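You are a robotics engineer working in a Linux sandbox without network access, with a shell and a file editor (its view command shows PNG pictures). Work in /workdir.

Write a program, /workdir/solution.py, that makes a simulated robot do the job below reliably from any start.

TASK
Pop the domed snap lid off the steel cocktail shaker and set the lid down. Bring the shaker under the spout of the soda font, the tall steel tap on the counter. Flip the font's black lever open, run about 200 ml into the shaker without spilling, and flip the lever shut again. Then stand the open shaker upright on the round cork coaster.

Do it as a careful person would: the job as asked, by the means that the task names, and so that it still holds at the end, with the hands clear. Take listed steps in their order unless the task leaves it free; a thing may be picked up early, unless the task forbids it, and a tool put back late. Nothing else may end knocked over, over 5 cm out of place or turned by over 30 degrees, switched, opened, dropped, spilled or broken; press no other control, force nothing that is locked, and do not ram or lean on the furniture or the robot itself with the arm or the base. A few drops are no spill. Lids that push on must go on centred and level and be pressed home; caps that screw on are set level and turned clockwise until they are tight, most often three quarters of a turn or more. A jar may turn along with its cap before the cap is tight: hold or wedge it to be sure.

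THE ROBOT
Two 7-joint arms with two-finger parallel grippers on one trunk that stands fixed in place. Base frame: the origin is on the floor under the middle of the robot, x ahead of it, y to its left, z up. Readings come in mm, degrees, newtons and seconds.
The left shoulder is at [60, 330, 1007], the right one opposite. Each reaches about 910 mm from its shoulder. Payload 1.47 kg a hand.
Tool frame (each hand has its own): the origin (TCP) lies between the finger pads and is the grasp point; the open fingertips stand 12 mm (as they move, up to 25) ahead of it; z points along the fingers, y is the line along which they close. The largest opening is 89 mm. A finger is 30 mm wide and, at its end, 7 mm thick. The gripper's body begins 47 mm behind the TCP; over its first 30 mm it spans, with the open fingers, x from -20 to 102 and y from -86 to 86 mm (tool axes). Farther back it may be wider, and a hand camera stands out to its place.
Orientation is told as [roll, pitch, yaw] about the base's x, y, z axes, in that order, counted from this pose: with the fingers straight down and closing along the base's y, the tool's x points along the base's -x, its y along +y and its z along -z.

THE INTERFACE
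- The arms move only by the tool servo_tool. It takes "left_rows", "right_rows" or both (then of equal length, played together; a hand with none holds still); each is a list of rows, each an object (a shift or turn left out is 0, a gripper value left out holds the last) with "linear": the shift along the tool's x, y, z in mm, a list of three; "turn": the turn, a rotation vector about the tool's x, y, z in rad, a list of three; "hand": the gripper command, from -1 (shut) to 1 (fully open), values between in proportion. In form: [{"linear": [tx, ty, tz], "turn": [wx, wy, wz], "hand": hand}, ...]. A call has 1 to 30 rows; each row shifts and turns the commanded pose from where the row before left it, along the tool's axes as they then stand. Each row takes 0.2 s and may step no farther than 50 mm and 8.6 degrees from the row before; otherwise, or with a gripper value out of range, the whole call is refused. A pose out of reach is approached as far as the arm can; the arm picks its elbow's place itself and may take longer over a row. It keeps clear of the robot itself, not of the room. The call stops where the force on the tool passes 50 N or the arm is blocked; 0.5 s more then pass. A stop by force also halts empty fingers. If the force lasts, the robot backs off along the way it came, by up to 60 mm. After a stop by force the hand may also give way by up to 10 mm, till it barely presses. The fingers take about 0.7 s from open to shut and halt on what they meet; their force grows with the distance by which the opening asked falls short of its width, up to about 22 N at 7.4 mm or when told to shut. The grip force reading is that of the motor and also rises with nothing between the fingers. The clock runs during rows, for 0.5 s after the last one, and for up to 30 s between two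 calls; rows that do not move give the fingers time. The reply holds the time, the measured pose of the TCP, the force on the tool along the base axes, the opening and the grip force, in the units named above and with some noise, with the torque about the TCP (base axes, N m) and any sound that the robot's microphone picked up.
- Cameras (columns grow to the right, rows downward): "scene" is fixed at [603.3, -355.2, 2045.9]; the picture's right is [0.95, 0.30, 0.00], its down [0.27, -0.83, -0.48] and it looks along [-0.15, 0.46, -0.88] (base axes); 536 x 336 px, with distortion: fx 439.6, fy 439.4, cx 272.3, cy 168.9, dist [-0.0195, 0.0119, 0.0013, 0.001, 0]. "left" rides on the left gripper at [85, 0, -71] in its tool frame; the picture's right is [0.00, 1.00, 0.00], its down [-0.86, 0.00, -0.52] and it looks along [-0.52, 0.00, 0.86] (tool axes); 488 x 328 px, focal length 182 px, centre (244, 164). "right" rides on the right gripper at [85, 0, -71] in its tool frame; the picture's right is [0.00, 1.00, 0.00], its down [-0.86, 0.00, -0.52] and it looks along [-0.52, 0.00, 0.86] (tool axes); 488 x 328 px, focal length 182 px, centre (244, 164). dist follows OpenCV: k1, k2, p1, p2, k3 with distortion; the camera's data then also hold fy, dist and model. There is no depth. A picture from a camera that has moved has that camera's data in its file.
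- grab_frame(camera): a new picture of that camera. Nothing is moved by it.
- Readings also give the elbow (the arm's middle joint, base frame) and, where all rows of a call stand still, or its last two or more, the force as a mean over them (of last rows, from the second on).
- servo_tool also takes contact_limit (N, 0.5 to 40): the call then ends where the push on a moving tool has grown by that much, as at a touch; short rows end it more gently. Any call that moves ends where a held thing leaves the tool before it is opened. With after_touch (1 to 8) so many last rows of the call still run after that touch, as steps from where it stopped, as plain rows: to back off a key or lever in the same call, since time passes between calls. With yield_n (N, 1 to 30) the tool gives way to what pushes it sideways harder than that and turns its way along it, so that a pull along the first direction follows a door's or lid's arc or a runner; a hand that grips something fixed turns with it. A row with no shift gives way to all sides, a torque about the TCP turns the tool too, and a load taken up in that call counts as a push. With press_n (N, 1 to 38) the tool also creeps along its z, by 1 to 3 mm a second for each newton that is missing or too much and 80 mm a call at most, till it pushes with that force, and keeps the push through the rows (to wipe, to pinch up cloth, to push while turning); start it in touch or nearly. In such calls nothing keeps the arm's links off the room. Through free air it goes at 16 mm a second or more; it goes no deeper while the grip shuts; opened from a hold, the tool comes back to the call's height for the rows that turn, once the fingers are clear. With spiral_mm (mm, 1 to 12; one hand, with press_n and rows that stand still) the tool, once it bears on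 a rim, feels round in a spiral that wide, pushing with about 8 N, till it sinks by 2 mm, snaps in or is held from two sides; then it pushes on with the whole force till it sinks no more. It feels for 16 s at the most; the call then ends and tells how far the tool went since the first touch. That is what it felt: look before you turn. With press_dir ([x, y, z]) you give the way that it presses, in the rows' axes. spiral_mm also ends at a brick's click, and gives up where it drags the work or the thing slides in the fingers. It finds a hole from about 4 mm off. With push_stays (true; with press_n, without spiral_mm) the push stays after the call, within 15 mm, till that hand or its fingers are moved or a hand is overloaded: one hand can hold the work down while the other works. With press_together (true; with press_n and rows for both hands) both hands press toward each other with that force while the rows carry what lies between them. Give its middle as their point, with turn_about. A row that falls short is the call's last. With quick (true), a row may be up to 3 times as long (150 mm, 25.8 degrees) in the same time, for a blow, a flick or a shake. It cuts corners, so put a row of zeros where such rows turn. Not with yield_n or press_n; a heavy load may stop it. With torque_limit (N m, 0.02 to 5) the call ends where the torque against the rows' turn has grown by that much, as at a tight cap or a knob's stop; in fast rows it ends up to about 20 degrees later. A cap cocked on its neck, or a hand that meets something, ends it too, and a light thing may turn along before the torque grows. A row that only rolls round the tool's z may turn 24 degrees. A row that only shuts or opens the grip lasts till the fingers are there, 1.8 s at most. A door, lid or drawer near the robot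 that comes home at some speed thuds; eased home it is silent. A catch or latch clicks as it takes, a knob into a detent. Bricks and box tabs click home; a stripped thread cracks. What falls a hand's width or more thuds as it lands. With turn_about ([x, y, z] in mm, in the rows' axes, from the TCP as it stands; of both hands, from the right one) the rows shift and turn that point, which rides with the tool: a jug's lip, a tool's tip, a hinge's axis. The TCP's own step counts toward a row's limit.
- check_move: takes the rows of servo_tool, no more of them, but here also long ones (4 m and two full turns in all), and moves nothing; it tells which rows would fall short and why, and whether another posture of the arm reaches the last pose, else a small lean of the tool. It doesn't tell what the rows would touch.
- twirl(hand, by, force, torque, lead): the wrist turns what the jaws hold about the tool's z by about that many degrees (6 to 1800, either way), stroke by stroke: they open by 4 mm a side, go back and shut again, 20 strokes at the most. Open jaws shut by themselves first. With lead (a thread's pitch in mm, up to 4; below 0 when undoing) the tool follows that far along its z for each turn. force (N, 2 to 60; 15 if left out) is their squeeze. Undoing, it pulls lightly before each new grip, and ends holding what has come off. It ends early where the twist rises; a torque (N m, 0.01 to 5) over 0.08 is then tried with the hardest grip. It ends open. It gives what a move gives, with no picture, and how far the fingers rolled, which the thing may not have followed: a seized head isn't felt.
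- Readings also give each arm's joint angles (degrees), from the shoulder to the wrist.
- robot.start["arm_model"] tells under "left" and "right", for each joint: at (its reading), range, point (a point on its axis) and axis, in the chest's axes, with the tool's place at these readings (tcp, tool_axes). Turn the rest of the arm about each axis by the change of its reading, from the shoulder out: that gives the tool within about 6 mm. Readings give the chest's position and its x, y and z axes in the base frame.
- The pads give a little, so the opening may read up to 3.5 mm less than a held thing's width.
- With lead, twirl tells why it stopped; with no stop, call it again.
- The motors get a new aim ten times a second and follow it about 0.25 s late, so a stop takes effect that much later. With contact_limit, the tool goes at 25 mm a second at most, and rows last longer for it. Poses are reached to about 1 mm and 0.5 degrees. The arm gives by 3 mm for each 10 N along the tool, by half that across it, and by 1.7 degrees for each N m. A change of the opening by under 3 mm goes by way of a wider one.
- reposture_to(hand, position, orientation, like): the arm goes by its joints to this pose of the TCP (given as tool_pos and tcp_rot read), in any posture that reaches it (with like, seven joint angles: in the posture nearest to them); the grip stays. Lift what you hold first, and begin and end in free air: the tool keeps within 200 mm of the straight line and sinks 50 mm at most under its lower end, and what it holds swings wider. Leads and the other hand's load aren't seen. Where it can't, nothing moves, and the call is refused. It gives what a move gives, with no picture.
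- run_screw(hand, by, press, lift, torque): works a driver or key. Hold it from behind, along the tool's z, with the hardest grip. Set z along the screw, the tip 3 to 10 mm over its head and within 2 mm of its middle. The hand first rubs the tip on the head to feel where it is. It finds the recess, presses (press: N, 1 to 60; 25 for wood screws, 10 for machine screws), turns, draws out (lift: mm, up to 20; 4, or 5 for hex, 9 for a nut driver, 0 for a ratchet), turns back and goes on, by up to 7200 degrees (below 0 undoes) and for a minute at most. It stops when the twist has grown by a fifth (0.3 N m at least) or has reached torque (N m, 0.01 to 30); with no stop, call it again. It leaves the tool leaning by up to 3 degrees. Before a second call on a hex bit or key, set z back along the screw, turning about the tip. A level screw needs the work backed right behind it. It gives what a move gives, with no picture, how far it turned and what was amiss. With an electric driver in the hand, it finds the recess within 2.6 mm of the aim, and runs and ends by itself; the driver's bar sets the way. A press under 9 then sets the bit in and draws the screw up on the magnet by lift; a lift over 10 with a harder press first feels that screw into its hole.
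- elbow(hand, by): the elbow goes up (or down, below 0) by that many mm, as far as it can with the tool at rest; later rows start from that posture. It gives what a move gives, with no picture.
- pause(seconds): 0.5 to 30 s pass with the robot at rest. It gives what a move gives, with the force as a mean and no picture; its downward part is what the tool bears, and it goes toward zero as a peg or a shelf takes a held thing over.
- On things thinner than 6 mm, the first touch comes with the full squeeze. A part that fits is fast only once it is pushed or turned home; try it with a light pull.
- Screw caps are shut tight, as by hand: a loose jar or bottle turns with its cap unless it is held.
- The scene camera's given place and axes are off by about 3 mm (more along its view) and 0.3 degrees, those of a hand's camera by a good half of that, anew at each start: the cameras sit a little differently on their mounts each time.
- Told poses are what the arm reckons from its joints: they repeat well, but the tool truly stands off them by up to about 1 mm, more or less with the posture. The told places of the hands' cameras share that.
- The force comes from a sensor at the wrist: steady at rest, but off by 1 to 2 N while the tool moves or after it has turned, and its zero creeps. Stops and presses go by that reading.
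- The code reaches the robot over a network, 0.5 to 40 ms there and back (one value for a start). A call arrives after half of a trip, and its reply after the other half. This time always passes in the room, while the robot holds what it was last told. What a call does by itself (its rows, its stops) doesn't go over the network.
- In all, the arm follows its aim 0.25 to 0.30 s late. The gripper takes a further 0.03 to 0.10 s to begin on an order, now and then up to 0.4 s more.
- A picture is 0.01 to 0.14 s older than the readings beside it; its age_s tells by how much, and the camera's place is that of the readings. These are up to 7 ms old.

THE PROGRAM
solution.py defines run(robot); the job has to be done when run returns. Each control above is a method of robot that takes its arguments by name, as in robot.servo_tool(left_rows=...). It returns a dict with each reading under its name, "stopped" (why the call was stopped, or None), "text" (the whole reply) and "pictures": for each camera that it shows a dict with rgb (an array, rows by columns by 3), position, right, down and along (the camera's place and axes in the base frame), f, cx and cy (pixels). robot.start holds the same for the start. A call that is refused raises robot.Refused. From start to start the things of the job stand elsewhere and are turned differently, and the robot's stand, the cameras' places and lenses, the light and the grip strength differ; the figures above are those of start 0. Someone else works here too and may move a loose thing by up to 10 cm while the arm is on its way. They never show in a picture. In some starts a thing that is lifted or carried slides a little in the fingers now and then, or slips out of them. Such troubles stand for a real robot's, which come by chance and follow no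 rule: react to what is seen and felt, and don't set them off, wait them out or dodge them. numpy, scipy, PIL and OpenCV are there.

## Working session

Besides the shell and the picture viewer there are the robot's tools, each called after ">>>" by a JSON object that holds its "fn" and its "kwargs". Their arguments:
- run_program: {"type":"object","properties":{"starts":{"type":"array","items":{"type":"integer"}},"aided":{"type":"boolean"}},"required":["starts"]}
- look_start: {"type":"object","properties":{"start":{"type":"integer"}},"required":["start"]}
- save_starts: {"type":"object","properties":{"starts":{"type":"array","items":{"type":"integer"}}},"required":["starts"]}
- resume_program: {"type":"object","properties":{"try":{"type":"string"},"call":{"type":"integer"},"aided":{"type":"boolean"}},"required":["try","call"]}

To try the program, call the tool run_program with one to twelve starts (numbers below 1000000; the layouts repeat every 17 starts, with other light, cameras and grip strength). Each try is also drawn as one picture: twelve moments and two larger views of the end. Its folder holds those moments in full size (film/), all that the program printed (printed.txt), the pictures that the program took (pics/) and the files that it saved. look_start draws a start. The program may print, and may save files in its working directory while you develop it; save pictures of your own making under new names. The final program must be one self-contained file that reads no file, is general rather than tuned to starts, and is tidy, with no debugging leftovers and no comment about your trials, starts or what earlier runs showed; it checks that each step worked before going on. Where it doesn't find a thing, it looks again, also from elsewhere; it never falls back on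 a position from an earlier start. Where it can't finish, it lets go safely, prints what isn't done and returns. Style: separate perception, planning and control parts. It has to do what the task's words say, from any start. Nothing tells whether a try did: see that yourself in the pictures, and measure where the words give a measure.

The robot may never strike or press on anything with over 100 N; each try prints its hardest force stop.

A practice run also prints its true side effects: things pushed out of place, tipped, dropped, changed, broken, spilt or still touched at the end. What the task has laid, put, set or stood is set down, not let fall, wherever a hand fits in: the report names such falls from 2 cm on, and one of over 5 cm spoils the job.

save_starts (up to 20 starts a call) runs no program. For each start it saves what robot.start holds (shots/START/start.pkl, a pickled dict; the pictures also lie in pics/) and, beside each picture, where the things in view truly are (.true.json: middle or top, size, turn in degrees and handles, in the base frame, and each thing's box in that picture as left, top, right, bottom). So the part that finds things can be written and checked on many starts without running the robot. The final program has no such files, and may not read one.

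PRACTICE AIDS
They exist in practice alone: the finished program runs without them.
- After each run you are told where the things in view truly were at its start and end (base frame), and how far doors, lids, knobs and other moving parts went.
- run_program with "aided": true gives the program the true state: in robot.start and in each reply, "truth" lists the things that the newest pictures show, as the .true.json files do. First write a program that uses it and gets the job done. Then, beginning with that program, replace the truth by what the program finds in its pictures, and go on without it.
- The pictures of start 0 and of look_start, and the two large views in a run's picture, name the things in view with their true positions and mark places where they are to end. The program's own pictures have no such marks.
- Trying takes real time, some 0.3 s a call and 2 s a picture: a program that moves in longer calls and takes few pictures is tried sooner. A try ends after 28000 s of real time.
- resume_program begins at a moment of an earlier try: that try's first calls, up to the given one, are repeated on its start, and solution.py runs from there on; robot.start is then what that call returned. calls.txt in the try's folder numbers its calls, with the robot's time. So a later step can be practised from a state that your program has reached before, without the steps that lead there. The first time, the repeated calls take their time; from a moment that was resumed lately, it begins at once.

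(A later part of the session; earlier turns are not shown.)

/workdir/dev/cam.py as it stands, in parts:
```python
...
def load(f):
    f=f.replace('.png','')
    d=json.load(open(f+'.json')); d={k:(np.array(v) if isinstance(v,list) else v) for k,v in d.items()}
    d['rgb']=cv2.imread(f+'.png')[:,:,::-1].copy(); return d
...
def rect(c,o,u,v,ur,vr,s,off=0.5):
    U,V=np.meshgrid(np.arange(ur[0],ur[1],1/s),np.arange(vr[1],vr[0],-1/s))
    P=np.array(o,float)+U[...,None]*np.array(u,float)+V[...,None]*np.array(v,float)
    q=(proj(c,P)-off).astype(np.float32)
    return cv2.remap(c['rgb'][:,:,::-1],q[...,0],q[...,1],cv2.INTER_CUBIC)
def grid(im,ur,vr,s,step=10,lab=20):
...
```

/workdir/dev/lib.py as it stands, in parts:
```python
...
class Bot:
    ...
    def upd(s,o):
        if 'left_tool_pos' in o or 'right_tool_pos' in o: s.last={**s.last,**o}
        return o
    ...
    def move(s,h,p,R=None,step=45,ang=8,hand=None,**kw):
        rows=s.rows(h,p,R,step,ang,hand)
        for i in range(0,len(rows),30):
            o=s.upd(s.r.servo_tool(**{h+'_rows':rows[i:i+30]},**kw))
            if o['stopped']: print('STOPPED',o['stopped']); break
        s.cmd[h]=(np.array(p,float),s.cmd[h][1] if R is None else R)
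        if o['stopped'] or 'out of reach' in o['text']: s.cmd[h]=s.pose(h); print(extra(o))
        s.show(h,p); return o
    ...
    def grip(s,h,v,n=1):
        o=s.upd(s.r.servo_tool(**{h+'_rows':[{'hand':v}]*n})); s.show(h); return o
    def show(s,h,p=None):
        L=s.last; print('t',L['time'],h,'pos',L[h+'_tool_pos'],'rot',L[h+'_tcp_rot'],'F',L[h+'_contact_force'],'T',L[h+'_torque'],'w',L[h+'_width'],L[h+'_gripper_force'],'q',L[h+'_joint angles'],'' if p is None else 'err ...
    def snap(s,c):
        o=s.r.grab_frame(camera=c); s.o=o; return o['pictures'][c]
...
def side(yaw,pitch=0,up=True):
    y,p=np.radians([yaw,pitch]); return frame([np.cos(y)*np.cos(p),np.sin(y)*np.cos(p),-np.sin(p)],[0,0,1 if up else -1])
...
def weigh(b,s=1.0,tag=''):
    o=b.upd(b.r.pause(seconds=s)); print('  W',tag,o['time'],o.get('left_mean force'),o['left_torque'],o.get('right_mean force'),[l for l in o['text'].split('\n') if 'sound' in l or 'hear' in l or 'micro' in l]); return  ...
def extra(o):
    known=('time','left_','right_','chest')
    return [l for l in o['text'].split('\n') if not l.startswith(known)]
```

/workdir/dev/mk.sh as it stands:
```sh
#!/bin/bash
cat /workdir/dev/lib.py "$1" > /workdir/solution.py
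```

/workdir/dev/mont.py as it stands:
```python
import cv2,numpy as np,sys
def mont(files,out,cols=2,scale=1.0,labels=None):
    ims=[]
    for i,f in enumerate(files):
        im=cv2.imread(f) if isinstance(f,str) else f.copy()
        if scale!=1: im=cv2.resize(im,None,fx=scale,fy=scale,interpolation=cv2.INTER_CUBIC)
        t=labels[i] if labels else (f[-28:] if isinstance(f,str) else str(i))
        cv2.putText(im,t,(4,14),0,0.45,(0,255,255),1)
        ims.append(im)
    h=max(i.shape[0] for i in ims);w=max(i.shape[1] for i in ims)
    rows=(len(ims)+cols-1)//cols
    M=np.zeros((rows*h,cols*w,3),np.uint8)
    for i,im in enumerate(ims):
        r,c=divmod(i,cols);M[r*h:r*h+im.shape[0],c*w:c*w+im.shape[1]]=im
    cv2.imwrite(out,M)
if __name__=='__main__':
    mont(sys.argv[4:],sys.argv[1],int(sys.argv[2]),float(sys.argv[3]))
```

>>> {"fn": "run_program", "kwargs": {"starts": [0], "aided": true}}

```text
start 0: the program ran to its end; ended at 61 s after 41 calls; force stops 0; side effects: font lever is still touched; shaker is still touched; picture: runs/006_start0/film.png
truly, at the start (base frame, mm): cocktail shaker middle [360.0, 170.0, 975.0], turned -90.0 degrees; coaster middle [330.0, -30.0, 903.0], turned -90.0 degrees; shaker lid middle [360.0, 170.0, 1069.0], turned -90.0 degrees; guest card middle [470.0, -100.0, 900.0], turned 17.0 degrees
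truly, at the end (base frame, mm): cocktail shaker middle [709.0, -20.0, 998.0], turned -55.0 degrees; coaster middle [330.0, -30.0, 903.0], turned -90.0 degrees; soda font lever middle [764.0, -20.0, 1246.0], turned to 0.4 degrees (shut 0.0, open 40.0); drip tray grate middle [710.0, -20.0, 911.0], turned -90.0 degrees; soda font drip tray middle [710.0, -20.0, 909.0], turned -90.0 degrees; shaker lid middle [583.0, -77.0, 929.0], turned -121.0 degrees; guest card middle [500.0, 0.0, 900.0], turned 8.0 degrees; syrup pump bottle middle [830.0, 200.0, 991.0], turned -90.0 degrees; guest card middle [470.0, -100.0, 900.0], turned 17.0 degrees; syrup pump middle [811.0, 200.0, 1115.0], slid to -0.0 (shut 0.0, open 20.0); muddler middle [485.0, 300.0, 914.0], turned -82.0 degrees; grenadine bottle middle [840.0, 380.0, 1011.0], turned -98.0 degrees; lid middle [840.0, 380.0, 1118.0], turned -98.0 degrees
truly, parts that move: soda font lever turns from 0 (shut) to 40 (open) degrees: 0 at the start, 0 to 0.4 on the way, 0.4 at the end; syrup pump slides from 0 (shut) to 20 (open) mm: -0 at the start, -0 to -0 on the way, -0 at the end
rce on the tool changed by as much as was asked; the commanded pose now lies on the row's line, as far along as the tool got"]
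t 35.0 right pos [578.1, -79.1, 968.8] rot [-0.1, 35.1, -155.2] F [0.2, 0.1, 0.8] T [-0.06, 0.0, 0.0] w 36.0 21.9 q [47.7, 2.6, -21.9, 129.4, 0.9, 13.2, 0.6] err 13.8
["right joints allow a turn about the tool's z of: [220.0, -170.0]", "stopped in row 10 (right hand): the force on the tool changed by as much as was asked; the commanded pose now lies on the row's line, as far along as the tool got"]
  W down 36.6 [-1.51, -0.28, 2.64] [0.3, 0.02, 0.23] [0.05, 0.04, 0.44] []
t 37.7 right pos [577.3, -79.8, 968.8] rot [-0.1, 35.1, -155.2] F [0.3, 0.0, 0.1] T [-0.01, 0.04, 0.0] w 70.9 0.1 q [47.8, 2.4, -21.9, 129.6, 0.6, 13.2, 0.8] 
t 39.3 right pos [559.5, -100.3, 1099.9] rot [0.0, 35.1, -155.2] F [0.0, 0.1, 0.1] T [-0.02, 0.0, -0.01] w 88.8 0.1 q [45.8, -11.3, -19.9, 120.8, -6.9, 34.8, 4.7] err 0.6
t 40.5 left pos [359.3, 171.6, 997.5] rot [57.7, 90.0, 147.5] F [-1.7, -0.3, 0.1] T [0.28, 0.02, 0.24] w 75.7 22.2 q [54.8, -22.4, -71.2, 154.1, 65.4, 81.6, -141.7] err 0.9
  W lifted 43.0 [-1.62, -0.29, -0.28] [0.24, 0.01, 0.23] [0.05, 0.02, 0.16] []
t 45.4 left pos [559.9, 119.2, 996.3] rot [56.3, 89.7, 170.8] F [-1.1, -0.3, -0.7] T [0.17, 0.1, 0.16] w 75.7 22.0 q [65.6, 19.4, -68.3, 136.8, 118.9, 89.9, -140.2] err 1.9
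  W  46.9 [-1.31, -0.46, -0.52] [0.17, 0.1, 0.18] [0.07, 0.01, 0.3] []
t 49.7 left pos [708.4, -18.6, 995.6] rot [-18.0, 89.9, 107.1] F [-0.9, -0.9, -1.2] T [0.08, 0.1, 0.17] w 75.7 21.1 q [61.7, 43.2, -51.9, 104.1, 147.8, 68.9, -129.0] err 2.5
t 50.4 left pos [708.5, -18.7, 990.7] rot [0.2, 90.0, 125.1] F [-1.3, -0.8, -0.5] T [0.17, 0.14, 0.23] w 75.7 21.7 q [61.3, 43.7, -51.5, 104.1, 148.0, 69.5, -129.2] err 1.4
  W under 53.0 [-1.29, -0.81, -0.39] [0.19, 0.16, 0.21] [0.05, 0.09, 0.27] []
plan [ 91.  12. -62. 114.  29. -31. -15.] 0.00952237915109907
t 55.1 right pos [648.7, -51.0, 1260.2] rot [-69.4, 90.0, 125.8] F [0.0, 0.2, 0.5] T [0.04, 0.09, 0.01] w 88.8 0.1 q [4.4, 8.6, 36.4, 110.0, 44.0, -37.9, -42.8] err 0.4
t 56.9 right pos [760.6, -20.5, 1260.5] rot [-85.2, 90.0, 109.9] F [-0.1, 0.3, 0.8] T [0.01, 0.12, -0.01] w 88.8 0.0 q [18.4, 31.8, 25.4, 74.1, 54.0, -30.9, -64.0] err 1.0
t 58.3 right pos [760.5, -21.0, 1259.7] rot [8.8, 90.0, -156.0] F [2.0, 1.2, 0.7] T [-0.07, -0.03, 0.2] w 22.8 22.4 q [18.4, 31.7, 25.3, 74.4, 53.8, -31.0, -63.9] 
  W lever 60.8 [-1.28, -0.59, -0.58] [0.16, 0.14, 0.19] [0.29, 1.59, 0.66] []
```

```bash
cd /workdir; P=runs/006_start0/pics; head -22 runs/006_start0/printed.txt | cut -c1-230; python3 dev/mont.py view/a.png 3 1.1 $(ls $P/*.png | tail -9)
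```

```text
plan [  70.   25. -122.  131.   72.  145. -137.] 0.07730787619679756
t 3.2 left pos [360.0, 299.7, 1149.8] rot [-27.2, 90.0, 63.1] F [-1.2, -0.6, 1.6] T [0.24, 0.02, 0.18] w 88.8 0.0 q [69.2, 26.3, -121.8, 130.7, 72.1, 146.2, -137.6] err 0.4
t 4.8 left pos [360.7, 299.2, 968.5] rot [-173.2, 89.7, -83.5] F [-1.4, -0.8, 2.1] T [0.3, 0.03, 0.22] w 88.8 0.1 q [72.8, -25.2, -109.6, 141.3, 45.7, 92.7, -142.8] err 1.2
t 6.7 left pos [359.4, 171.5, 967.7] rot [61.6, 90.0, 151.4] F [-1.6, -0.5, 1.6] T [0.25, 0.02, 0.22] w 88.8 0.1 q [68.9, -15.5, -86.2, 153.3, 67.4, 85.0, -148.8] err 0.8
t 8.2 left pos [359.5, 171.5, 967.7] rot [63.9, 90.0, 153.7] F [-1.6, -0.5, 1.8] T [0.27, 0.02, 0.21] w 75.7 22.0 q [68.7, -15.6, -86.1, 153.3, 67.4, 84.9, -148.7] 
  W grip 9.7 [-1.55, -0.38, 1.84] [0.27, 0.01, 0.21] [0.13, -0.08, 0.31] []
plan [ 65. -11.  -4. 105.  -5.  51.   8.] 0.004329458748713094
t 13.3 right pos [340.2, 140.2, 1199.8] rot [0.1, 34.9, -125.0] F [1.2, 0.1, 0.8] T [-0.12, 0.12, 0.05] w 88.8 0.1 q [65.2, -10.7, -4.4, 104.5, -5.3, 51.5, 7.7] err 0.3
t 15.1 right pos [360.1, 169.9, 1141.2] rot [0.1, 35.0, -125.0] F [1.1, 0.2, 0.5] T [-0.11, 0.09, 0.03] w 88.8 0.1 q [64.3, -4.7, -4.3, 107.9, -4.8, 42.0, 7.5] err 1.2
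t 16.3 right pos [356.2, 165.4, 1108.4] rot [0.1, 35.0, -124.9] F [1.2, 0.0, 0.7] T [-0.09, 0.12, 0.04] w 88.8 0.0 q [63.9, -5.4, -3.9, 114.1, -5.5, 36.6, 8.2] err 1.1
  W pre 17.8 [-1.67, -0.21, 1.77] [0.22, 0.01, 0.21] [1.28, 0.18, 0.51] []
t 19.9 right pos [356.7, 166.4, 1108.7] rot [0.1, 34.8, -124.9] F [0.1, -1.4, 2.4] T [-0.18, 0.19, 0.07] w 36.0 21.8 q [63.9, -5.2, -3.9, 113.6, -5.4, 36.9, 8.1] 
  W grip 21.5 [0.08, 1.43, 1.72] [0.36, 0.03, 0.21] [-0.13, -1.36, 3.04] []
t 23.6 right pos [356.9, 166.4, 1138.2] rot [0.1, 35.0, -124.9] F [1.3, 0.1, -0.1] T [-0.1, 0.11, 0.04] w 36.0 21.8 q [63.6, -5.5, -3.5, 109.3, -4.9, 41.4, 7.6] err 0.5
["right joints allow a turn about the tool's z of: [170.0, -180.0]", 'heard: pop']
  W lid 25.1 [-2.49, -1.0, 3.11] [0.27, 0.03, 0.24] [1.2, 0.04, -0.03] []
t 26.3 right pos [357.2, 166.5, 1169.9] rot [0.1, 34.9, -124.9] F [1.5, 0.0, 0.0] T [-0.08, 0.14, 0.07] w 36.0 22.0 q [63.4, -5.3, -3.2, 103.9, -4.5, 46.7, 7.1] err 0.5
t 29.3 right pos [578.8, -79.9, 1149.8] rot [-0.3, 34.8, -155.3] F [1.3, 0.7, -0.4] T [-0.12, 0.1, -0.05] w 36.0 21.9 q [50.0, -6.6, -22.9, 107.9, -4.7, 43.4, 4.2] err 0.8
t 31.0 right pos [578.3, -79.6, 990.5] rot [-0.3, 34.9, -155.3] F [1.2, 0.3, -0.1] T [-0.1, 0.11, -0.03] w 36.0 21.9 q [48.0, 0.4, -22.3, 127.7, -0.7, 17.0, 1.6] err 0.7
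  W lid 32.5 [-1.39, -0.55, 2.97] [0.3, 0.02, 0.19] [1.29, 0.27, -0.28] []
STOPPED stopped in row 10 (right hand): the force on the tool changed by as much as was asked; the commanded pose now lies on the row's line, as far along as the tool got
["right joints allow a turn about the tool's z of: [220.0, -170.0]", "stopped in row 10 (right hand): the force on the tool changed by as much as was asked; the commanded pose now lies on the row's line, as far along as the tool g
```

View /workdir/view/a.png

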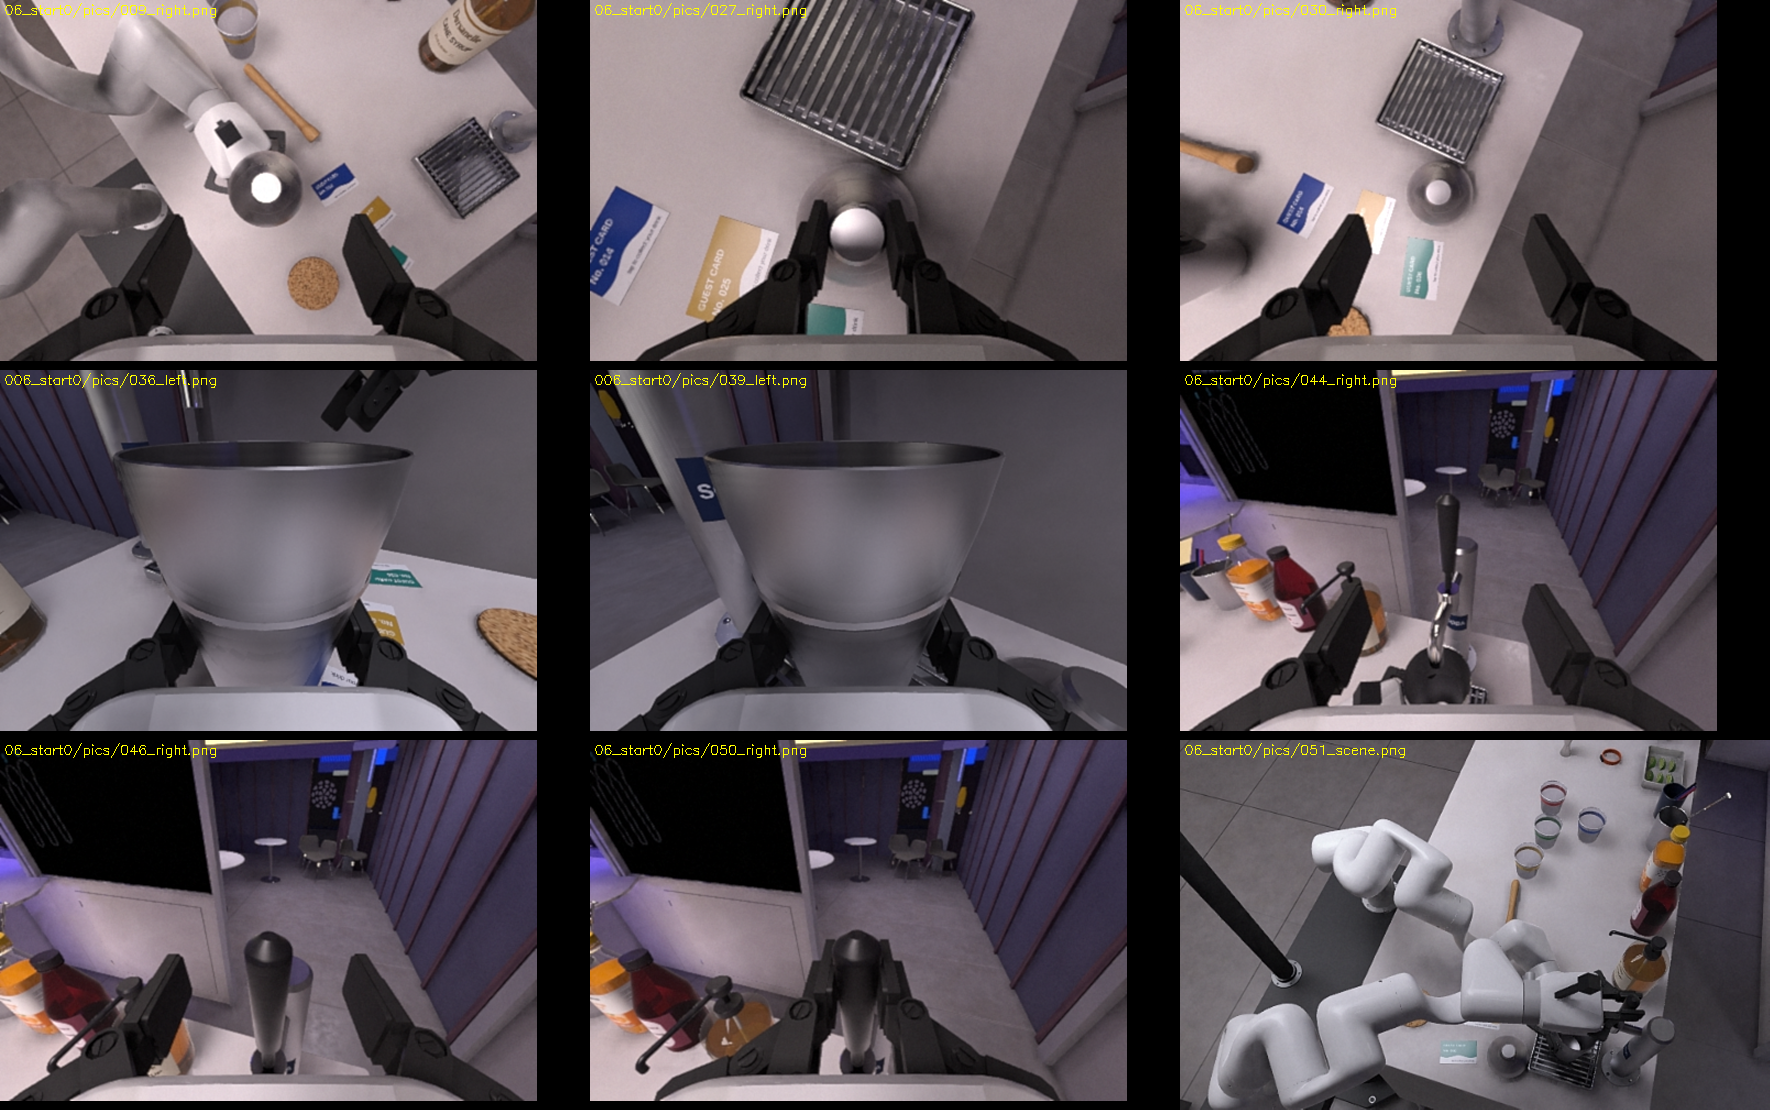

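```bash
cd /workdir; cat >> dev/lib.py <<'E'
def arc(piv,r,a): a=np.radians(a); return np.array(piv)+r*np.array([-np.sin(a),0,np.cos(a)])
E
cat > dev/e5.py <<'E'
def run(robot):
    b=Bot(robot)
    piv=[765,-20,1168]; Rr=side(15); off=-5*Rr[:,2]
    b.cmd['right']=(arc(piv,92,0)+off,Rr)
    def lev(o): return [(t['now']) for t in o.get('truth',[]) if 'lever' in t['name']]
    for i in range(3): weigh(b,1)
    for a in (3,6,9,12,15):
        o=b.move('right',arc(piv,92,a)+off,Rr); print(a,extra(o),lev(o))
        for i in range(2): o=weigh(b,1,str(a)); print(extra(o))
        b.snap('left'); print([t for t in b.o['truth'] if 'shaker' in t['name'] or 'lever' in t['name']])
    o=b.move('right',arc(piv,92,0)+off,Rr,step=10); print(extra(o))
    for i in range(4): weigh(b,1)
E
dev/mk.sh dev/e5.py
```

```text
(no output)
```

>>> {"fn": "resume_program", "kwargs": {"try": "runs/006_start0", "call": 41, "aided": true}}

```text
start 0: the program ran to its end; ended at 92 s after 28 calls; force stops 0; side effects: font lever is still touched; shaker is still touched; picture: runs/007_start0/film.png
truly, at the start (base frame, mm): cocktail shaker middle [360.0, 170.0, 975.0], turned -90.0 degrees; coaster middle [330.0, -30.0, 903.0], turned -90.0 degrees; shaker lid middle [360.0, 170.0, 1069.0], turned -90.0 degrees; guest card middle [470.0, -100.0, 900.0], turned 17.0 degrees
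truly, at the end (base frame, mm): cocktail shaker middle [710.0, -20.0, 998.0], turned -55.0 degrees; coaster middle [330.0, -30.0, 903.0], turned -90.0 degrees; soda font lever middle [765.0, -20.0, 1246.0], turned to 0.2 degrees (shut 0.0, open 40.0); drip tray grate middle [710.0, -20.0, 911.0], turned -90.0 degrees; soda font drip tray middle [710.0, -20.0, 909.0], turned -90.0 degrees; shaker lid middle [583.0, -77.0, 929.0], turned -121.0 degrees; guest card middle [500.0, 0.0, 900.0], turned 8.0 degrees; syrup pump bottle middle [830.0, 200.0, 991.0], turned -90.0 degrees; guest card middle [470.0, -100.0, 900.0], turned 17.0 degrees; syrup pump middle [811.0, 200.0, 1115.0], slid to -0.0 (shut 0.0, open 20.0); muddler middle [485.0, 300.0, 914.0], turned -82.0 degrees; grenadine bottle middle [840.0, 380.0, 1011.0], turned -98.0 degrees; lid middle [840.0, 380.0, 1118.0], turned -98.0 degrees
truly, parts that move: soda font lever turns from 0 (shut) to 40 (open) degrees: 0 at the start, 0 to 12.3 on the way, 0.2 at the end; syrup pump slides from 0 (shut) to 20 (open) mm: -0 at the start, -0 to -0 on the way, -0 at the end
}, {'name': 'shaker lid', 'centre': [583.0, -77.0, 929.0], 'size': [98.0, 98.0, 59.0], 'yaw': -121.0, 'tilt': 0, 'foot_top_z': [900.0, 959.0]}]
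t 77.7 right pos [742.9, -21.2, 1258.0] rot [106.1, 89.2, -58.8] F [4.4, 1.8, 0.6] T [-0.32, -0.23, -0.02] w 22.8 22.1 q [16.2, 28.5, 27.7, 81.2, 49.9, -33.7, -59.7] err 1.9
12 ["right joints allow a turn about the tool's z of: [340.0, -350.0]"] [9.9]
  W 12 79.2 [-1.56, -0.93, -1.23] [0.13, 0.12, 0.26] [3.67, 1.28, 0.47] []
[]
  W 12 80.7 [-1.53, -0.82, -1.33] [0.15, 0.13, 0.26] [2.77, 1.0, 0.27] []
[]
[{'name': 'cocktail shaker', 'centre': [710.0, -20.0, 998.0], 'size': [88.0, 86.0, 150.0], 'yaw': -55.0, 'tilt': 0, 'foot_top_z': [922.0, 1073.0]}, {'name': 'soda font lever', 'centre': [751.0, -20.0, 1245.0], 'handles': [[749.0, -20.0, 1259.0]], 'moves': 'turns', 'axis': [0.0, -1.0, 0.0], 'pivot': [765.0, -20.0, 1168.0], 'now': 10.2, 'shut_open': [0.0, 40.0]}, {'name': 'shaker lid', 'centre': [583.0, -77.0, 929.0], 'size': [98.0, 98.0, 59.0], 'yaw': -121.0, 'tilt': 0, 'foot_top_z': [900.0, 959.0]}]
t 81.5 right pos [739.0, -21.2, 1257.3] rot [107.4, 89.0, -57.5] F [4.9, 2.4, 0.8] T [-0.47, -0.35, -0.01] w 22.8 22.4 q [15.7, 27.8, 28.2, 82.6, 49.1, -34.3, -58.9] err 2.7
15 ["right joints allow a turn about the tool's z of: [340.0, -350.0]"] [12.1]
  W 15 83.0 [-1.37, -0.68, -1.53] [0.14, 0.12, 0.21] [5.01, 2.48, 0.7] []
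[]
  W 15 84.5 [-1.32, -0.64, -1.67] [0.15, 0.13, 0.21] [4.61, 2.48, 0.7] []
[]
[{'name': 'cocktail shaker', 'centre': [710.0, -20.0, 998.0], 'size': [88.0, 86.0, 150.0], 'yaw': -55.0, 'tilt': 0, 'foot_top_z': [922.0, 1073.0]}, {'name': 'soda font lever', 'centre': [748.0, -20.0, 1244.0], 'handles': [[745.0, -20.0, 1258.0]], 'moves': 'turns', 'axis': [0.0, -1.0, 0.0], 'pivot': [765.0, -20.0, 1168.0], 'now': 12.3, 'shut_open': [0.0, 40.0]}, {'name': 'shaker lid', 'centre': [583.0, -77.0, 929.0], 'size': [98.0, 98.0, 59.0], 'yaw': -121.0, 'tilt': 0, 'foot_top_z': [900.0, 959.0]}]
t 85.7 right pos [759.9, -20.8, 1259.7] rot [-64.9, 89.6, 130.1] F [-1.7, 1.3, 0.3] T [0.22, 0.11, -0.06] w 22.8 22.1 q [18.9, 31.5, 24.6, 74.4, 54.3, -30.8, -63.4] err 0.6
["right joints allow a turn about the tool's z of: [340.0, -360.0]"]
  W  87.2 [-1.42, -0.7, -1.76] [0.16, 0.13, 0.23] [-1.44, 1.95, 0.21] []
  W  88.8 [-1.39, -0.67, -1.78] [0.15, 0.13, 0.22] [-0.95, 2.27, 0.2] []
  W  90.3 [-1.3, -0.66, -1.75] [0.17, 0.13, 0.21] [-0.24, 2.31, 0.19] []
  W  91.8 [-1.29, -0.65, -1.6] [0.17, 0.14, 0.19] [0.14, 2.33, 0.2] []
```

```bash
cd /workdir; P=runs/007_start0/pics; grep -v "^\[" runs/007_start0/printed.txt | cut -c1-160; python3 dev/mont.py view/a.png 3 1.1 $(ls $P/*.png | tail -5)
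```

```text
  W  62.4 [-1.35, -0.65, -0.52] [0.17, 0.14, 0.22] [0.12, 1.78, 0.76] []
  W  63.9 [-1.38, -0.73, -0.49] [0.17, 0.14, 0.21] [0.16, 1.84, 0.79] []
  W  65.4 [-1.44, -0.71, -0.62] [0.15, 0.13, 0.23] [0.14, 1.84, 0.88] []
t 66.2 right pos [756.9, -21.0, 1259.6] rot [84.8, 89.7, -80.1] F [2.5, 2.6, 1.3] T [-0.13, -0.07, -0.03] w 22.8 21.6 q [18.0, 31.0, 25.8, 75.8, 53.1, -31.5, -6
3 ["right joints allow a turn about the tool's z of: [340.0, -360.0]"] [2.3]
  W 3 67.7 [-1.35, -0.91, -0.85] [0.13, 0.11, 0.22] [1.87, 2.18, 1.29] []
  W 3 69.2 [-1.44, -0.96, -0.66] [0.16, 0.13, 0.29] [0.96, 1.77, 1.05] []
t 70.0 right pos [751.9, -21.1, 1259.4] rot [88.9, 89.6, -76.0] F [2.1, 1.5, 0.5] T [-0.19, -0.07, 0.01] w 22.8 21.6 q [17.4, 30.1, 26.4, 77.7, 52.1, -32.2, -62
6 ["right joints allow a turn about the tool's z of: [340.0, -360.0]"] [5.0]
  W 6 71.5 [-1.49, -0.82, -0.71] [0.15, 0.12, 0.24] [2.37, 1.13, 0.33] []
  W 6 73.1 [-1.51, -0.76, -0.75] [0.16, 0.13, 0.22] [2.14, 0.42, 0.15] []
t 73.8 right pos [746.9, -21.1, 1258.7] rot [89.1, 89.5, -75.8] F [2.1, 0.2, 0.1] T [-0.27, -0.07, -0.04] w 22.8 21.9 q [16.8, 29.2, 27.0, 79.4, 51.4, -32.9, -6
9 ["right joints allow a turn about the tool's z of: [340.0, -360.0]"] [7.7]
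  W 9 75.4 [-1.42, -0.68, -0.88] [0.14, 0.11, 0.22] [2.2, 0.36, 0.28] []
  W 9 76.9 [-1.38, -0.75, -1.1] [0.12, 0.1, 0.22] [1.79, 0.43, 0.27] []
t 77.7 right pos [742.9, -21.2, 1258.0] rot [106.1, 89.2, -58.8] F [4.4, 1.8, 0.6] T [-0.32, -0.23, -0.02] w 22.8 22.1 q [16.2, 28.5, 27.7, 81.2, 49.9, -33.7, -
12 ["right joints allow a turn about the tool's z of: [340.0, -350.0]"] [9.9]
  W 12 79.2 [-1.56, -0.93, -1.23] [0.13, 0.12, 0.26] [3.67, 1.28, 0.47] []
  W 12 80.7 [-1.53, -0.82, -1.33] [0.15, 0.13, 0.26] [2.77, 1.0, 0.27] []
t 81.5 right pos [739.0, -21.2, 1257.3] rot [107.4, 89.0, -57.5] F [4.9, 2.4, 0.8] T [-0.47, -0.35, -0.01] w 22.8 22.4 q [15.7, 27.8, 28.2, 82.6, 49.1, -34.3, -
15 ["right joints allow a turn about the tool's z of: [340.0, -350.0]"] [12.1]
  W 15 83.0 [-1.37, -0.68, -1.53] [0.14, 0.12, 0.21] [5.01, 2.48, 0.7] []
  W 15 84.5 [-1.32, -0.64, -1.67] [0.15, 0.13, 0.21] [4.61, 2.48, 0.7] []
t 85.7 right pos [759.9, -20.8, 1259.7] rot [-64.9, 89.6, 130.1] F [-1.7, 1.3, 0.3] T [0.22, 0.11, -0.06] w 22.8 22.1 q [18.9, 31.5, 24.6, 74.4, 54.3, -30.8, -6
  W  87.2 [-1.42, -0.7, -1.76] [0.16, 0.13, 0.23] [-1.44, 1.95, 0.21] []
  W  88.8 [-1.39, -0.67, -1.78] [0.15, 0.13, 0.22] [-0.95, 2.27, 0.2] []
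  W  90.3 [-1.3, -0.66, -1.75] [0.17, 0.13, 0.21] [-0.24, 2.31, 0.19] []
  W  91.8 [-1.29, -0.65, -1.6] [0.17, 0.14, 0.19] [0.14, 2.33, 0.2] []
```

View /workdir/view/a.png

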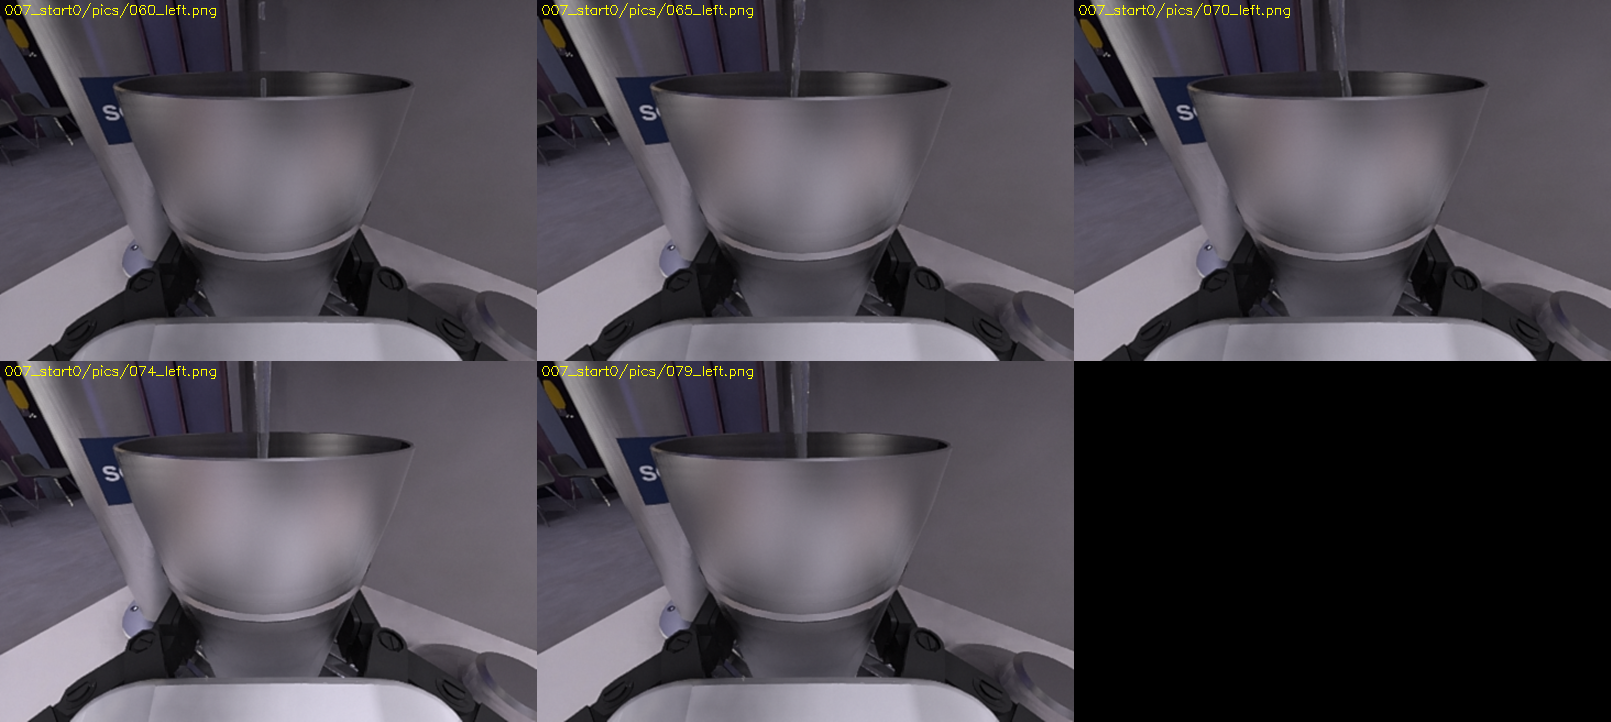

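```bash
cd /workdir/dev; python3 -c "
from cam import *
from mont import mont
a=cv2.imread('../runs/004_start0/pics/002_left.png')[0:110,190:340]
b=cv2.imread('../runs/004_start0/pics/016_right.png')[100:210,0:150]
c=cv2.imread('../runs/004_start0/pics/024_scene.png')[90:200,170:320]
mont([a,b,c],'../view/a.png',3,3.6)
c=load('../shots/8/pics/000_scene'); ur=(-300,800);vr=(150,1000)
im=rect(c,[0,0,900],[0,1,0],[1,0,0],ur,vr,1.2)
cv2.imwrite('../view/b.png',grid(im,ur,vr,1.2,50,100))
"
cd ..; cat > dev/e5.py <<'E'
def run(robot):
    b=Bot(robot)
    piv=np.array([765,-20,1168.]); Rr=side(15); p0=arc(piv,92,0)-5*Rr[:,2]
    b.cmd['right']=(p0,Rr)
    def lev(o): return [(t['now']) for t in o.get('truth',[]) if 'lever' in t['name']]
    def at(a):
        Q=Rot.from_rotvec([0,-np.radians(a),0]).as_matrix(); return piv+Q@(p0-piv),Q@Rr
    def flip(a0,a1,n):
        rows=[];frm=at(a0)
        for a in np.linspace(a0,a1,n+1)[1:]:
            p,R=at(a); rows+=b.rows('right',p,R,frm=frm,ang=8.5); frm=(p,R)
        o=b.upd(robot.servo_tool(right_rows=rows)); b.cmd['right']=frm; b.show('right',frm[0]); print(extra(o),lev(o))
    for i in range(40): weigh(b,0.5)
    flip(0,39,5)
    for i in range(12): o=weigh(b,0.5,'open')
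    b.snap('left'); b.snap('right');b.snap('scene')
    flip(39,0,5)
    for i in range(40): weigh(b,0.5)
    b.grip('right',1); b.move('right',p0-120*Rr[:,2]); b.snap('right');b.move('right',[640,-30,1200],side(5,35)); b.snap('right');b.snap('scene')
E
dev/mk.sh dev/e5.py
```

```text
(no output)
```

View /workdir/view/a.png

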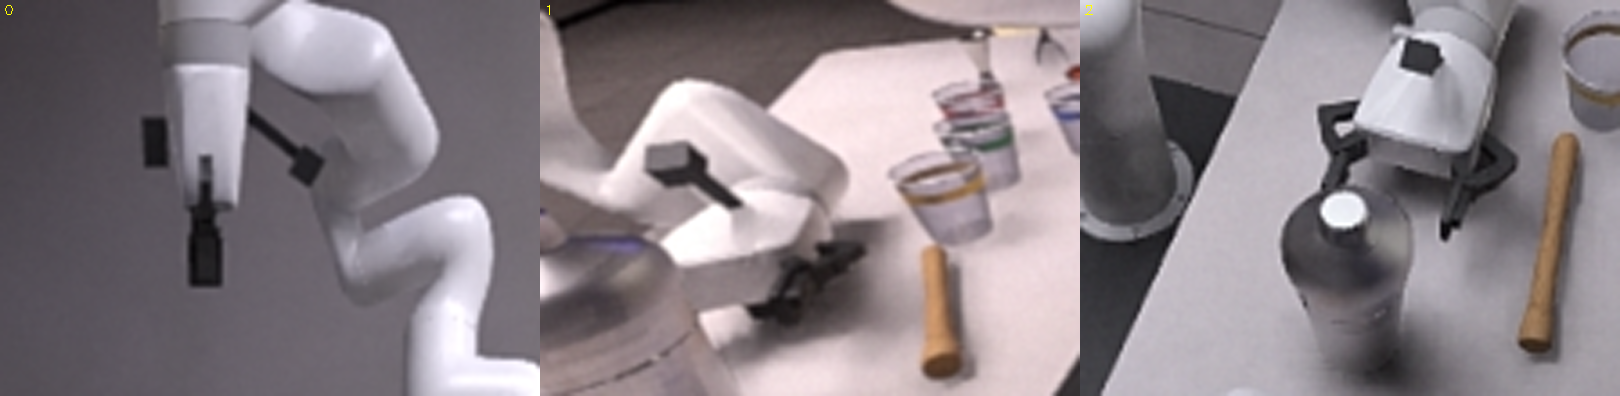

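View /workdir/view/b.png

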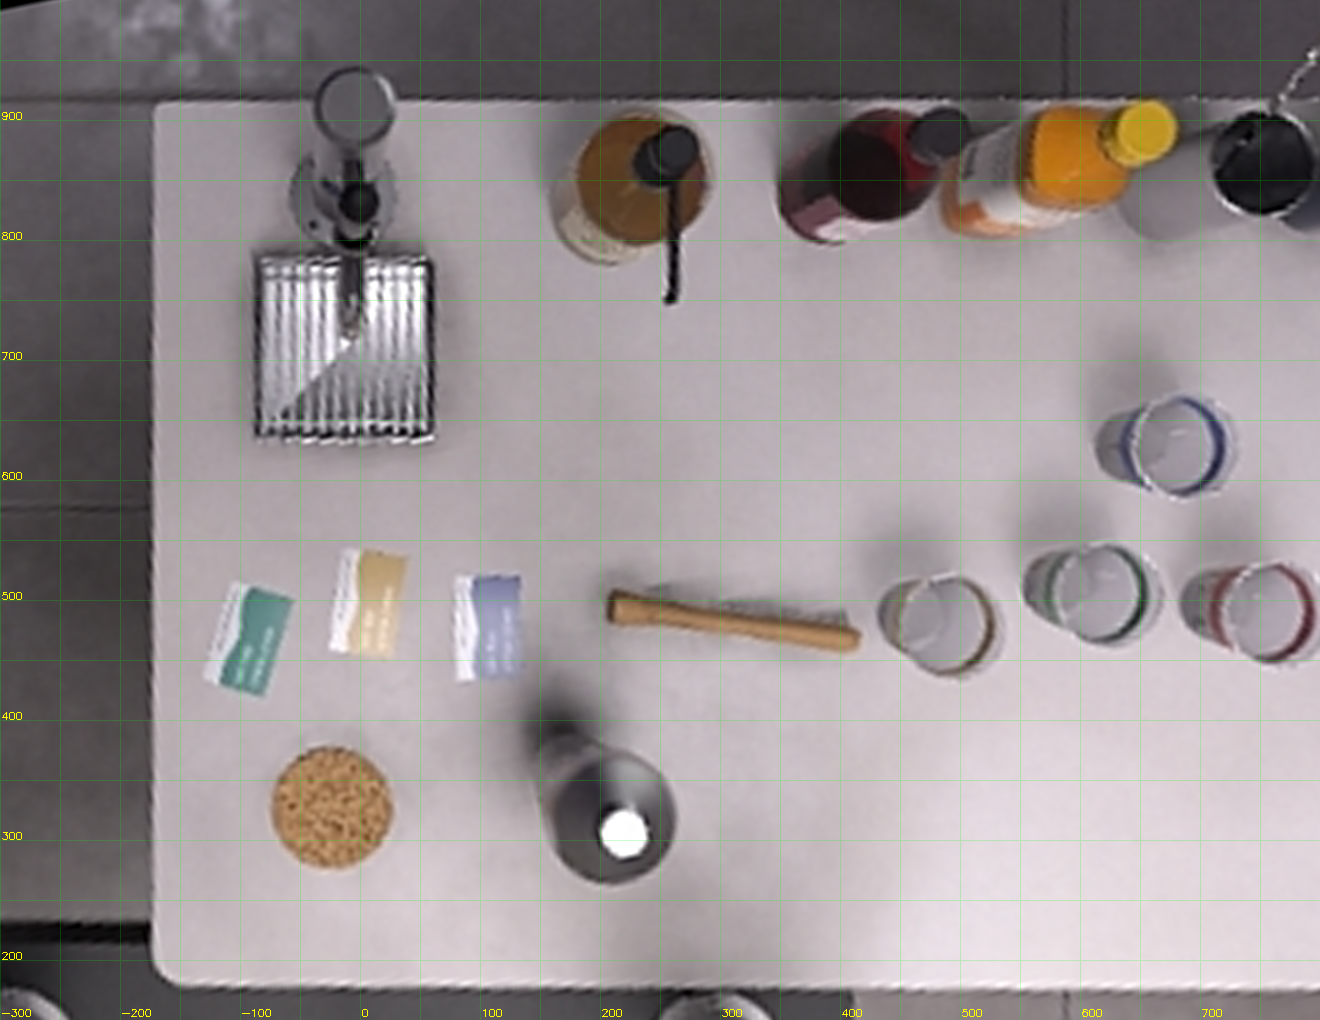

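>>> {"fn": "resume_program", "kwargs": {"try": "runs/006_start0", "call": 41, "aided": true}}

```text
start 0: the program ran to its end; ended at 163 s after 103 calls; force stops 0; side effects: shaker is still touched; picture: runs/008_start0/film.png
truly, at the start (base frame, mm): cocktail shaker middle [360.0, 170.0, 975.0], turned -90.0 degrees; coaster middle [330.0, -30.0, 903.0], turned -90.0 degrees; shaker lid middle [360.0, 170.0, 1069.0], turned -90.0 degrees; guest card middle [470.0, -100.0, 900.0], turned 17.0 degrees
truly, at the end (base frame, mm): cocktail shaker middle [709.0, -20.0, 997.0], turned -55.0 degrees; coaster middle [330.0, -30.0, 903.0], turned -90.0 degrees; drip tray grate middle [710.0, -20.0, 911.0], turned -90.0 degrees; soda font drip tray middle [710.0, -20.0, 909.0], turned -90.0 degrees; soda font lever middle [765.0, -20.0, 1246.0], turned to 0.1 degrees (shut 0.0, open 40.0); shaker lid middle [583.0, -77.0, 929.0], turned -121.0 degrees; guest card middle [500.0, 0.0, 900.0], turned 8.0 degrees; syrup pump bottle middle [830.0, 200.0, 991.0], turned -90.0 degrees; guest card middle [470.0, -100.0, 900.0], turned 17.0 degrees; syrup pump middle [811.0, 200.0, 1115.0], slid to -0.0 (shut 0.0, open 20.0); guest card middle [480.0, 100.0, 900.0], turned -1.0 degrees; muddler middle [485.0, 300.0, 914.0], turned -82.0 degrees; grenadine bottle middle [840.0, 380.0, 1011.0], turned -98.0 degrees; lid middle [840.0, 380.0, 1118.0], turned -98.0 degrees
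truly, parts that move: soda font lever turns from 0 (shut) to 40 (open) degrees: 0.4 at the start, -0 to 39.3 on the way, 0.1 at the end; syrup pump slides from 0 (shut) to 20 (open) mm: -0 at the start, -0 to -0 on the way, -0 at the end
.28, -0.88, -5.69] [0.16, 0.13, 0.22] [-0.02, -0.49, 1.09] []
  W  132.3 [-1.37, -0.71, -5.55] [0.18, 0.14, 0.19] [0.04, -0.57, 1.04] []
  W  133.4 [-1.25, -0.73, -5.5] [0.2, 0.16, 0.21] [0.1, -0.54, 1.05] []
  W  134.4 [-1.35, -0.66, -5.57] [0.18, 0.15, 0.23] [0.06, -0.48, 1.13] []
  W  135.4 [-1.45, -0.74, -5.61] [0.17, 0.15, 0.24] [0.06, -0.52, 1.1] []
  W  136.4 [-1.53, -0.91, -5.57] [0.18, 0.16, 0.26] [0.13, -0.47, 1.06] []
  W  137.4 [-1.61, -0.87, -5.62] [0.16, 0.14, 0.25] [0.28, -0.51, 1.06] []
  W  138.5 [-1.67, -0.74, -5.71] [0.14, 0.13, 0.24] [0.22, -0.54, 1.25] []
  W  139.5 [-1.63, -0.65, -5.66] [0.18, 0.14, 0.26] [0.32, -0.44, 1.13] []
  W  140.5 [-1.52, -0.52, -5.75] [0.16, 0.13, 0.2] [0.21, -0.4, 1.15] []
  W  141.5 [-1.47, -0.36, -5.59] [0.19, 0.15, 0.23] [0.29, -0.39, 1.15] []
  W  142.5 [-1.63, -0.57, -5.61] [0.17, 0.14, 0.24] [0.16, -0.41, 1.23] []
  W  143.6 [-1.59, -0.76, -5.67] [0.17, 0.14, 0.23] [0.19, -0.59, 1.13] []
  W  144.6 [-1.5, -0.66, -5.75] [0.15, 0.13, 0.22] [0.2, -0.33, 1.06] []
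  W  145.6 [-1.55, -0.72, -5.73] [0.16, 0.14, 0.24] [0.16, -0.3, 1.15] []
  W  146.6 [-1.42, -0.7, -5.52] [0.21, 0.17, 0.2] [0.1, -0.34, 1.19] []
  W  147.6 [-1.32, -0.76, -5.49] [0.17, 0.14, 0.22] [0.14, -0.37, 1.21] []
  W  148.7 [-1.28, -0.85, -5.58] [0.17, 0.14, 0.23] [0.01, -0.31, 1.26] []
  W  149.7 [-1.34, -0.7, -5.58] [0.18, 0.14, 0.21] [0.2, -0.28, 1.29] []
  W  150.7 [-1.36, -0.62, -5.59] [0.17, 0.14, 0.18] [0.14, -0.33, 1.38] []
  W  151.7 [-1.37, -0.46, -5.61] [0.15, 0.12, 0.21] [0.16, -0.24, 1.25] []
  W  152.7 [-1.21, -0.5, -5.8] [0.15, 0.13, 0.18] [0.24, -0.26, 1.35] []
  W  153.8 [-1.2, -0.57, -5.64] [0.19, 0.16, 0.18] [0.17, -0.36, 1.38] []
  W  154.8 [-1.18, -0.5, -5.57] [0.18, 0.15, 0.19] [0.31, -0.27, 1.3] []
  W  155.8 [-1.18, -0.54, -5.69] [0.13, 0.12, 0.18] [0.26, -0.32, 1.21] []
  W  156.8 [-1.16, -0.66, -5.85] [0.14, 0.12, 0.2] [0.27, -0.28, 1.31] []
  W  157.8 [-1.37, -0.7, -5.78] [0.15, 0.13, 0.22] [0.15, -0.34, 1.28] []
t 159.2 right pos [760.1, -20.8, 1260.0] rot [-33.7, 90.0, 161.3] F [0.0, 0.5, 0.3] T [0.03, 0.07, -0.03] w 88.8 0.1 q [17.9, 31.9, 26.4, 74.0, 54.4, -31.4, -64.9] 
t 160.5 right pos [645.2, -52.6, 1259.3] rot [-33.7, 90.0, 161.3] F [0.1, 0.4, -0.1] T [0.05, 0.01, -0.03] w 88.8 0.1 q [5.0, 7.8, 35.6, 111.0, 44.0, -38.0, -42.1] err 1.2
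t 162.5 right pos [638.6, -30.4, 1197.7] rot [0.1, 54.8, -174.8] F [0.3, 0.1, 0.1] T [0.02, 0.03, -0.01] w 88.8 0.1 q [27.2, 46.8, 56.4, 26.6, 99.8, -75.0, -137.4] err 2.7
```

```bash
cd /workdir; P=runs/008_start0/pics; python3 - <<'E'
import re
for l in open('runs/008_start0/printed.txt'):
    m=re.match(r'  W (\w*) ([\d.]+) \[.*?, .*?, (.*?)\]',l)
    if m: print(m.group(2)+':'+m.group(3),end=' ')
    else: print('\n'+l[:200],end='')
E
python3 dev/mont.py view/a.png 3 1.1 $(ls $P/*.png | tail -6)
```

```text
61.9:-0.52 62.9:-0.52 63.9:-0.48 64.9:-0.6 66.0:-0.75 67.0:-0.83 68.0:-0.76 69.0:-0.53 70.0:-0.5 71.1:-0.54 72.1:-0.53 73.1:-0.49 74.1:-0.59 75.1:-0.59 76.2:-0.68 77.2:-0.8 78.2:-0.73 79.2:-0.69 80.2:-0.63 81.2:-0.57 82.3:-0.62 83.3:-0.56 84.3:-0.56 85.3:-0.55 86.3:-0.54 87.4:-0.4 88.4:-0.56 89.4:-0.54 90.4:-0.51 91.4:-0.35 92.5:-0.34 93.5:-0.45 94.5:-0.51 95.5:-0.47 96.5:-0.52 97.5:-0.43 98.6:-0.43 99.6:-0.5 100.6:-0.52 101.6:-0.45 
t 103.2 right pos [703.5, -21.0, 1236.7] rot [165.1, 50.8, 0.1] F [-1.2, 2.1, 1.8] T [0.06, 0.03, -0.02] w 22.8 22.2 q [10.5, 49.9, 31.0, 80.9, -4.8, -75.7, -36.6] err 0.4

["right joints allow a turn about the tool's z of: [300.0, -270.0]"] [39.3]
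104.2:-1.08 105.2:-1.41 106.2:-1.82 107.3:-2.24 108.3:-2.6 109.3:-2.85 110.3:-3.17 111.3:-3.49 112.4:-3.8 113.4:-4.17 114.4:-4.52 115.4:-4.94 
t 117.1 right pos [760.3, -21.2, 1260.0] rot [58.4, 89.7, -106.5] F [-1.1, 1.4, 3.0] T [-0.11, 0.03, -0.1] w 22.8 22.5 q [18.0, 31.8, 26.2, 74.0, 54.7, -31.1, -65.5] err 0.2

["right joints allow a turn about the tool's z of: [340.0, -360.0]"] [0.2]
118.1:-5.61 119.1:-5.6 120.1:-5.58 121.1:-5.42 122.2:-5.38 123.2:-5.38 124.2:-5.52 125.2:-5.7 126.2:-5.9 127.3:-5.95 128.3:-5.83 129.3:-5.73 130.3:-5.69 131.3:-5.69 132.3:-5.55 133.4:-5.5 134.4:-5.57 135.4:-5.61 136.4:-5.57 137.4:-5.62 138.5:-5.71 139.5:-5.66 140.5:-5.75 141.5:-5.59 142.5:-5.61 143.6:-5.67 144.6:-5.75 145.6:-5.73 146.6:-5.52 147.6:-5.49 148.7:-5.58 149.7:-5.58 150.7:-5.59 151.7:-5.61 152.7:-5.8 153.8:-5.64 154.8:-5.57 155.8:-5.69 156.8:-5.85 157.8:-5.78 
t 159.2 right pos [760.1, -20.8, 1260.0] rot [-33.7, 90.0, 161.3] F [0.0, 0.5, 0.3] T [0.03, 0.07, -0.03] w 88.8 0.1 q [17.9, 31.9, 26.4, 74.0, 54.4, -31.4, -64.9] 

t 160.5 right pos [645.2, -52.6, 1259.3] rot [-33.7, 90.0, 161.3] F [0.1, 0.4, -0.1] T [0.05, 0.01, -0.03] w 88.8 0.1 q [5.0, 7.8, 35.6, 111.0, 44.0, -38.0, -42.1] err 1.2

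t 162.5 right pos [638.6, -30.4, 1197.7] rot [0.1, 54.8, -174.8] F [0.3, 0.1, 0.1] T [0.02, 0.03, -0.01] w 88.8 0.1 q [27.2, 46.8, 56.4, 26.6, 99.8, -75.0, -137.4] err 2.7
```

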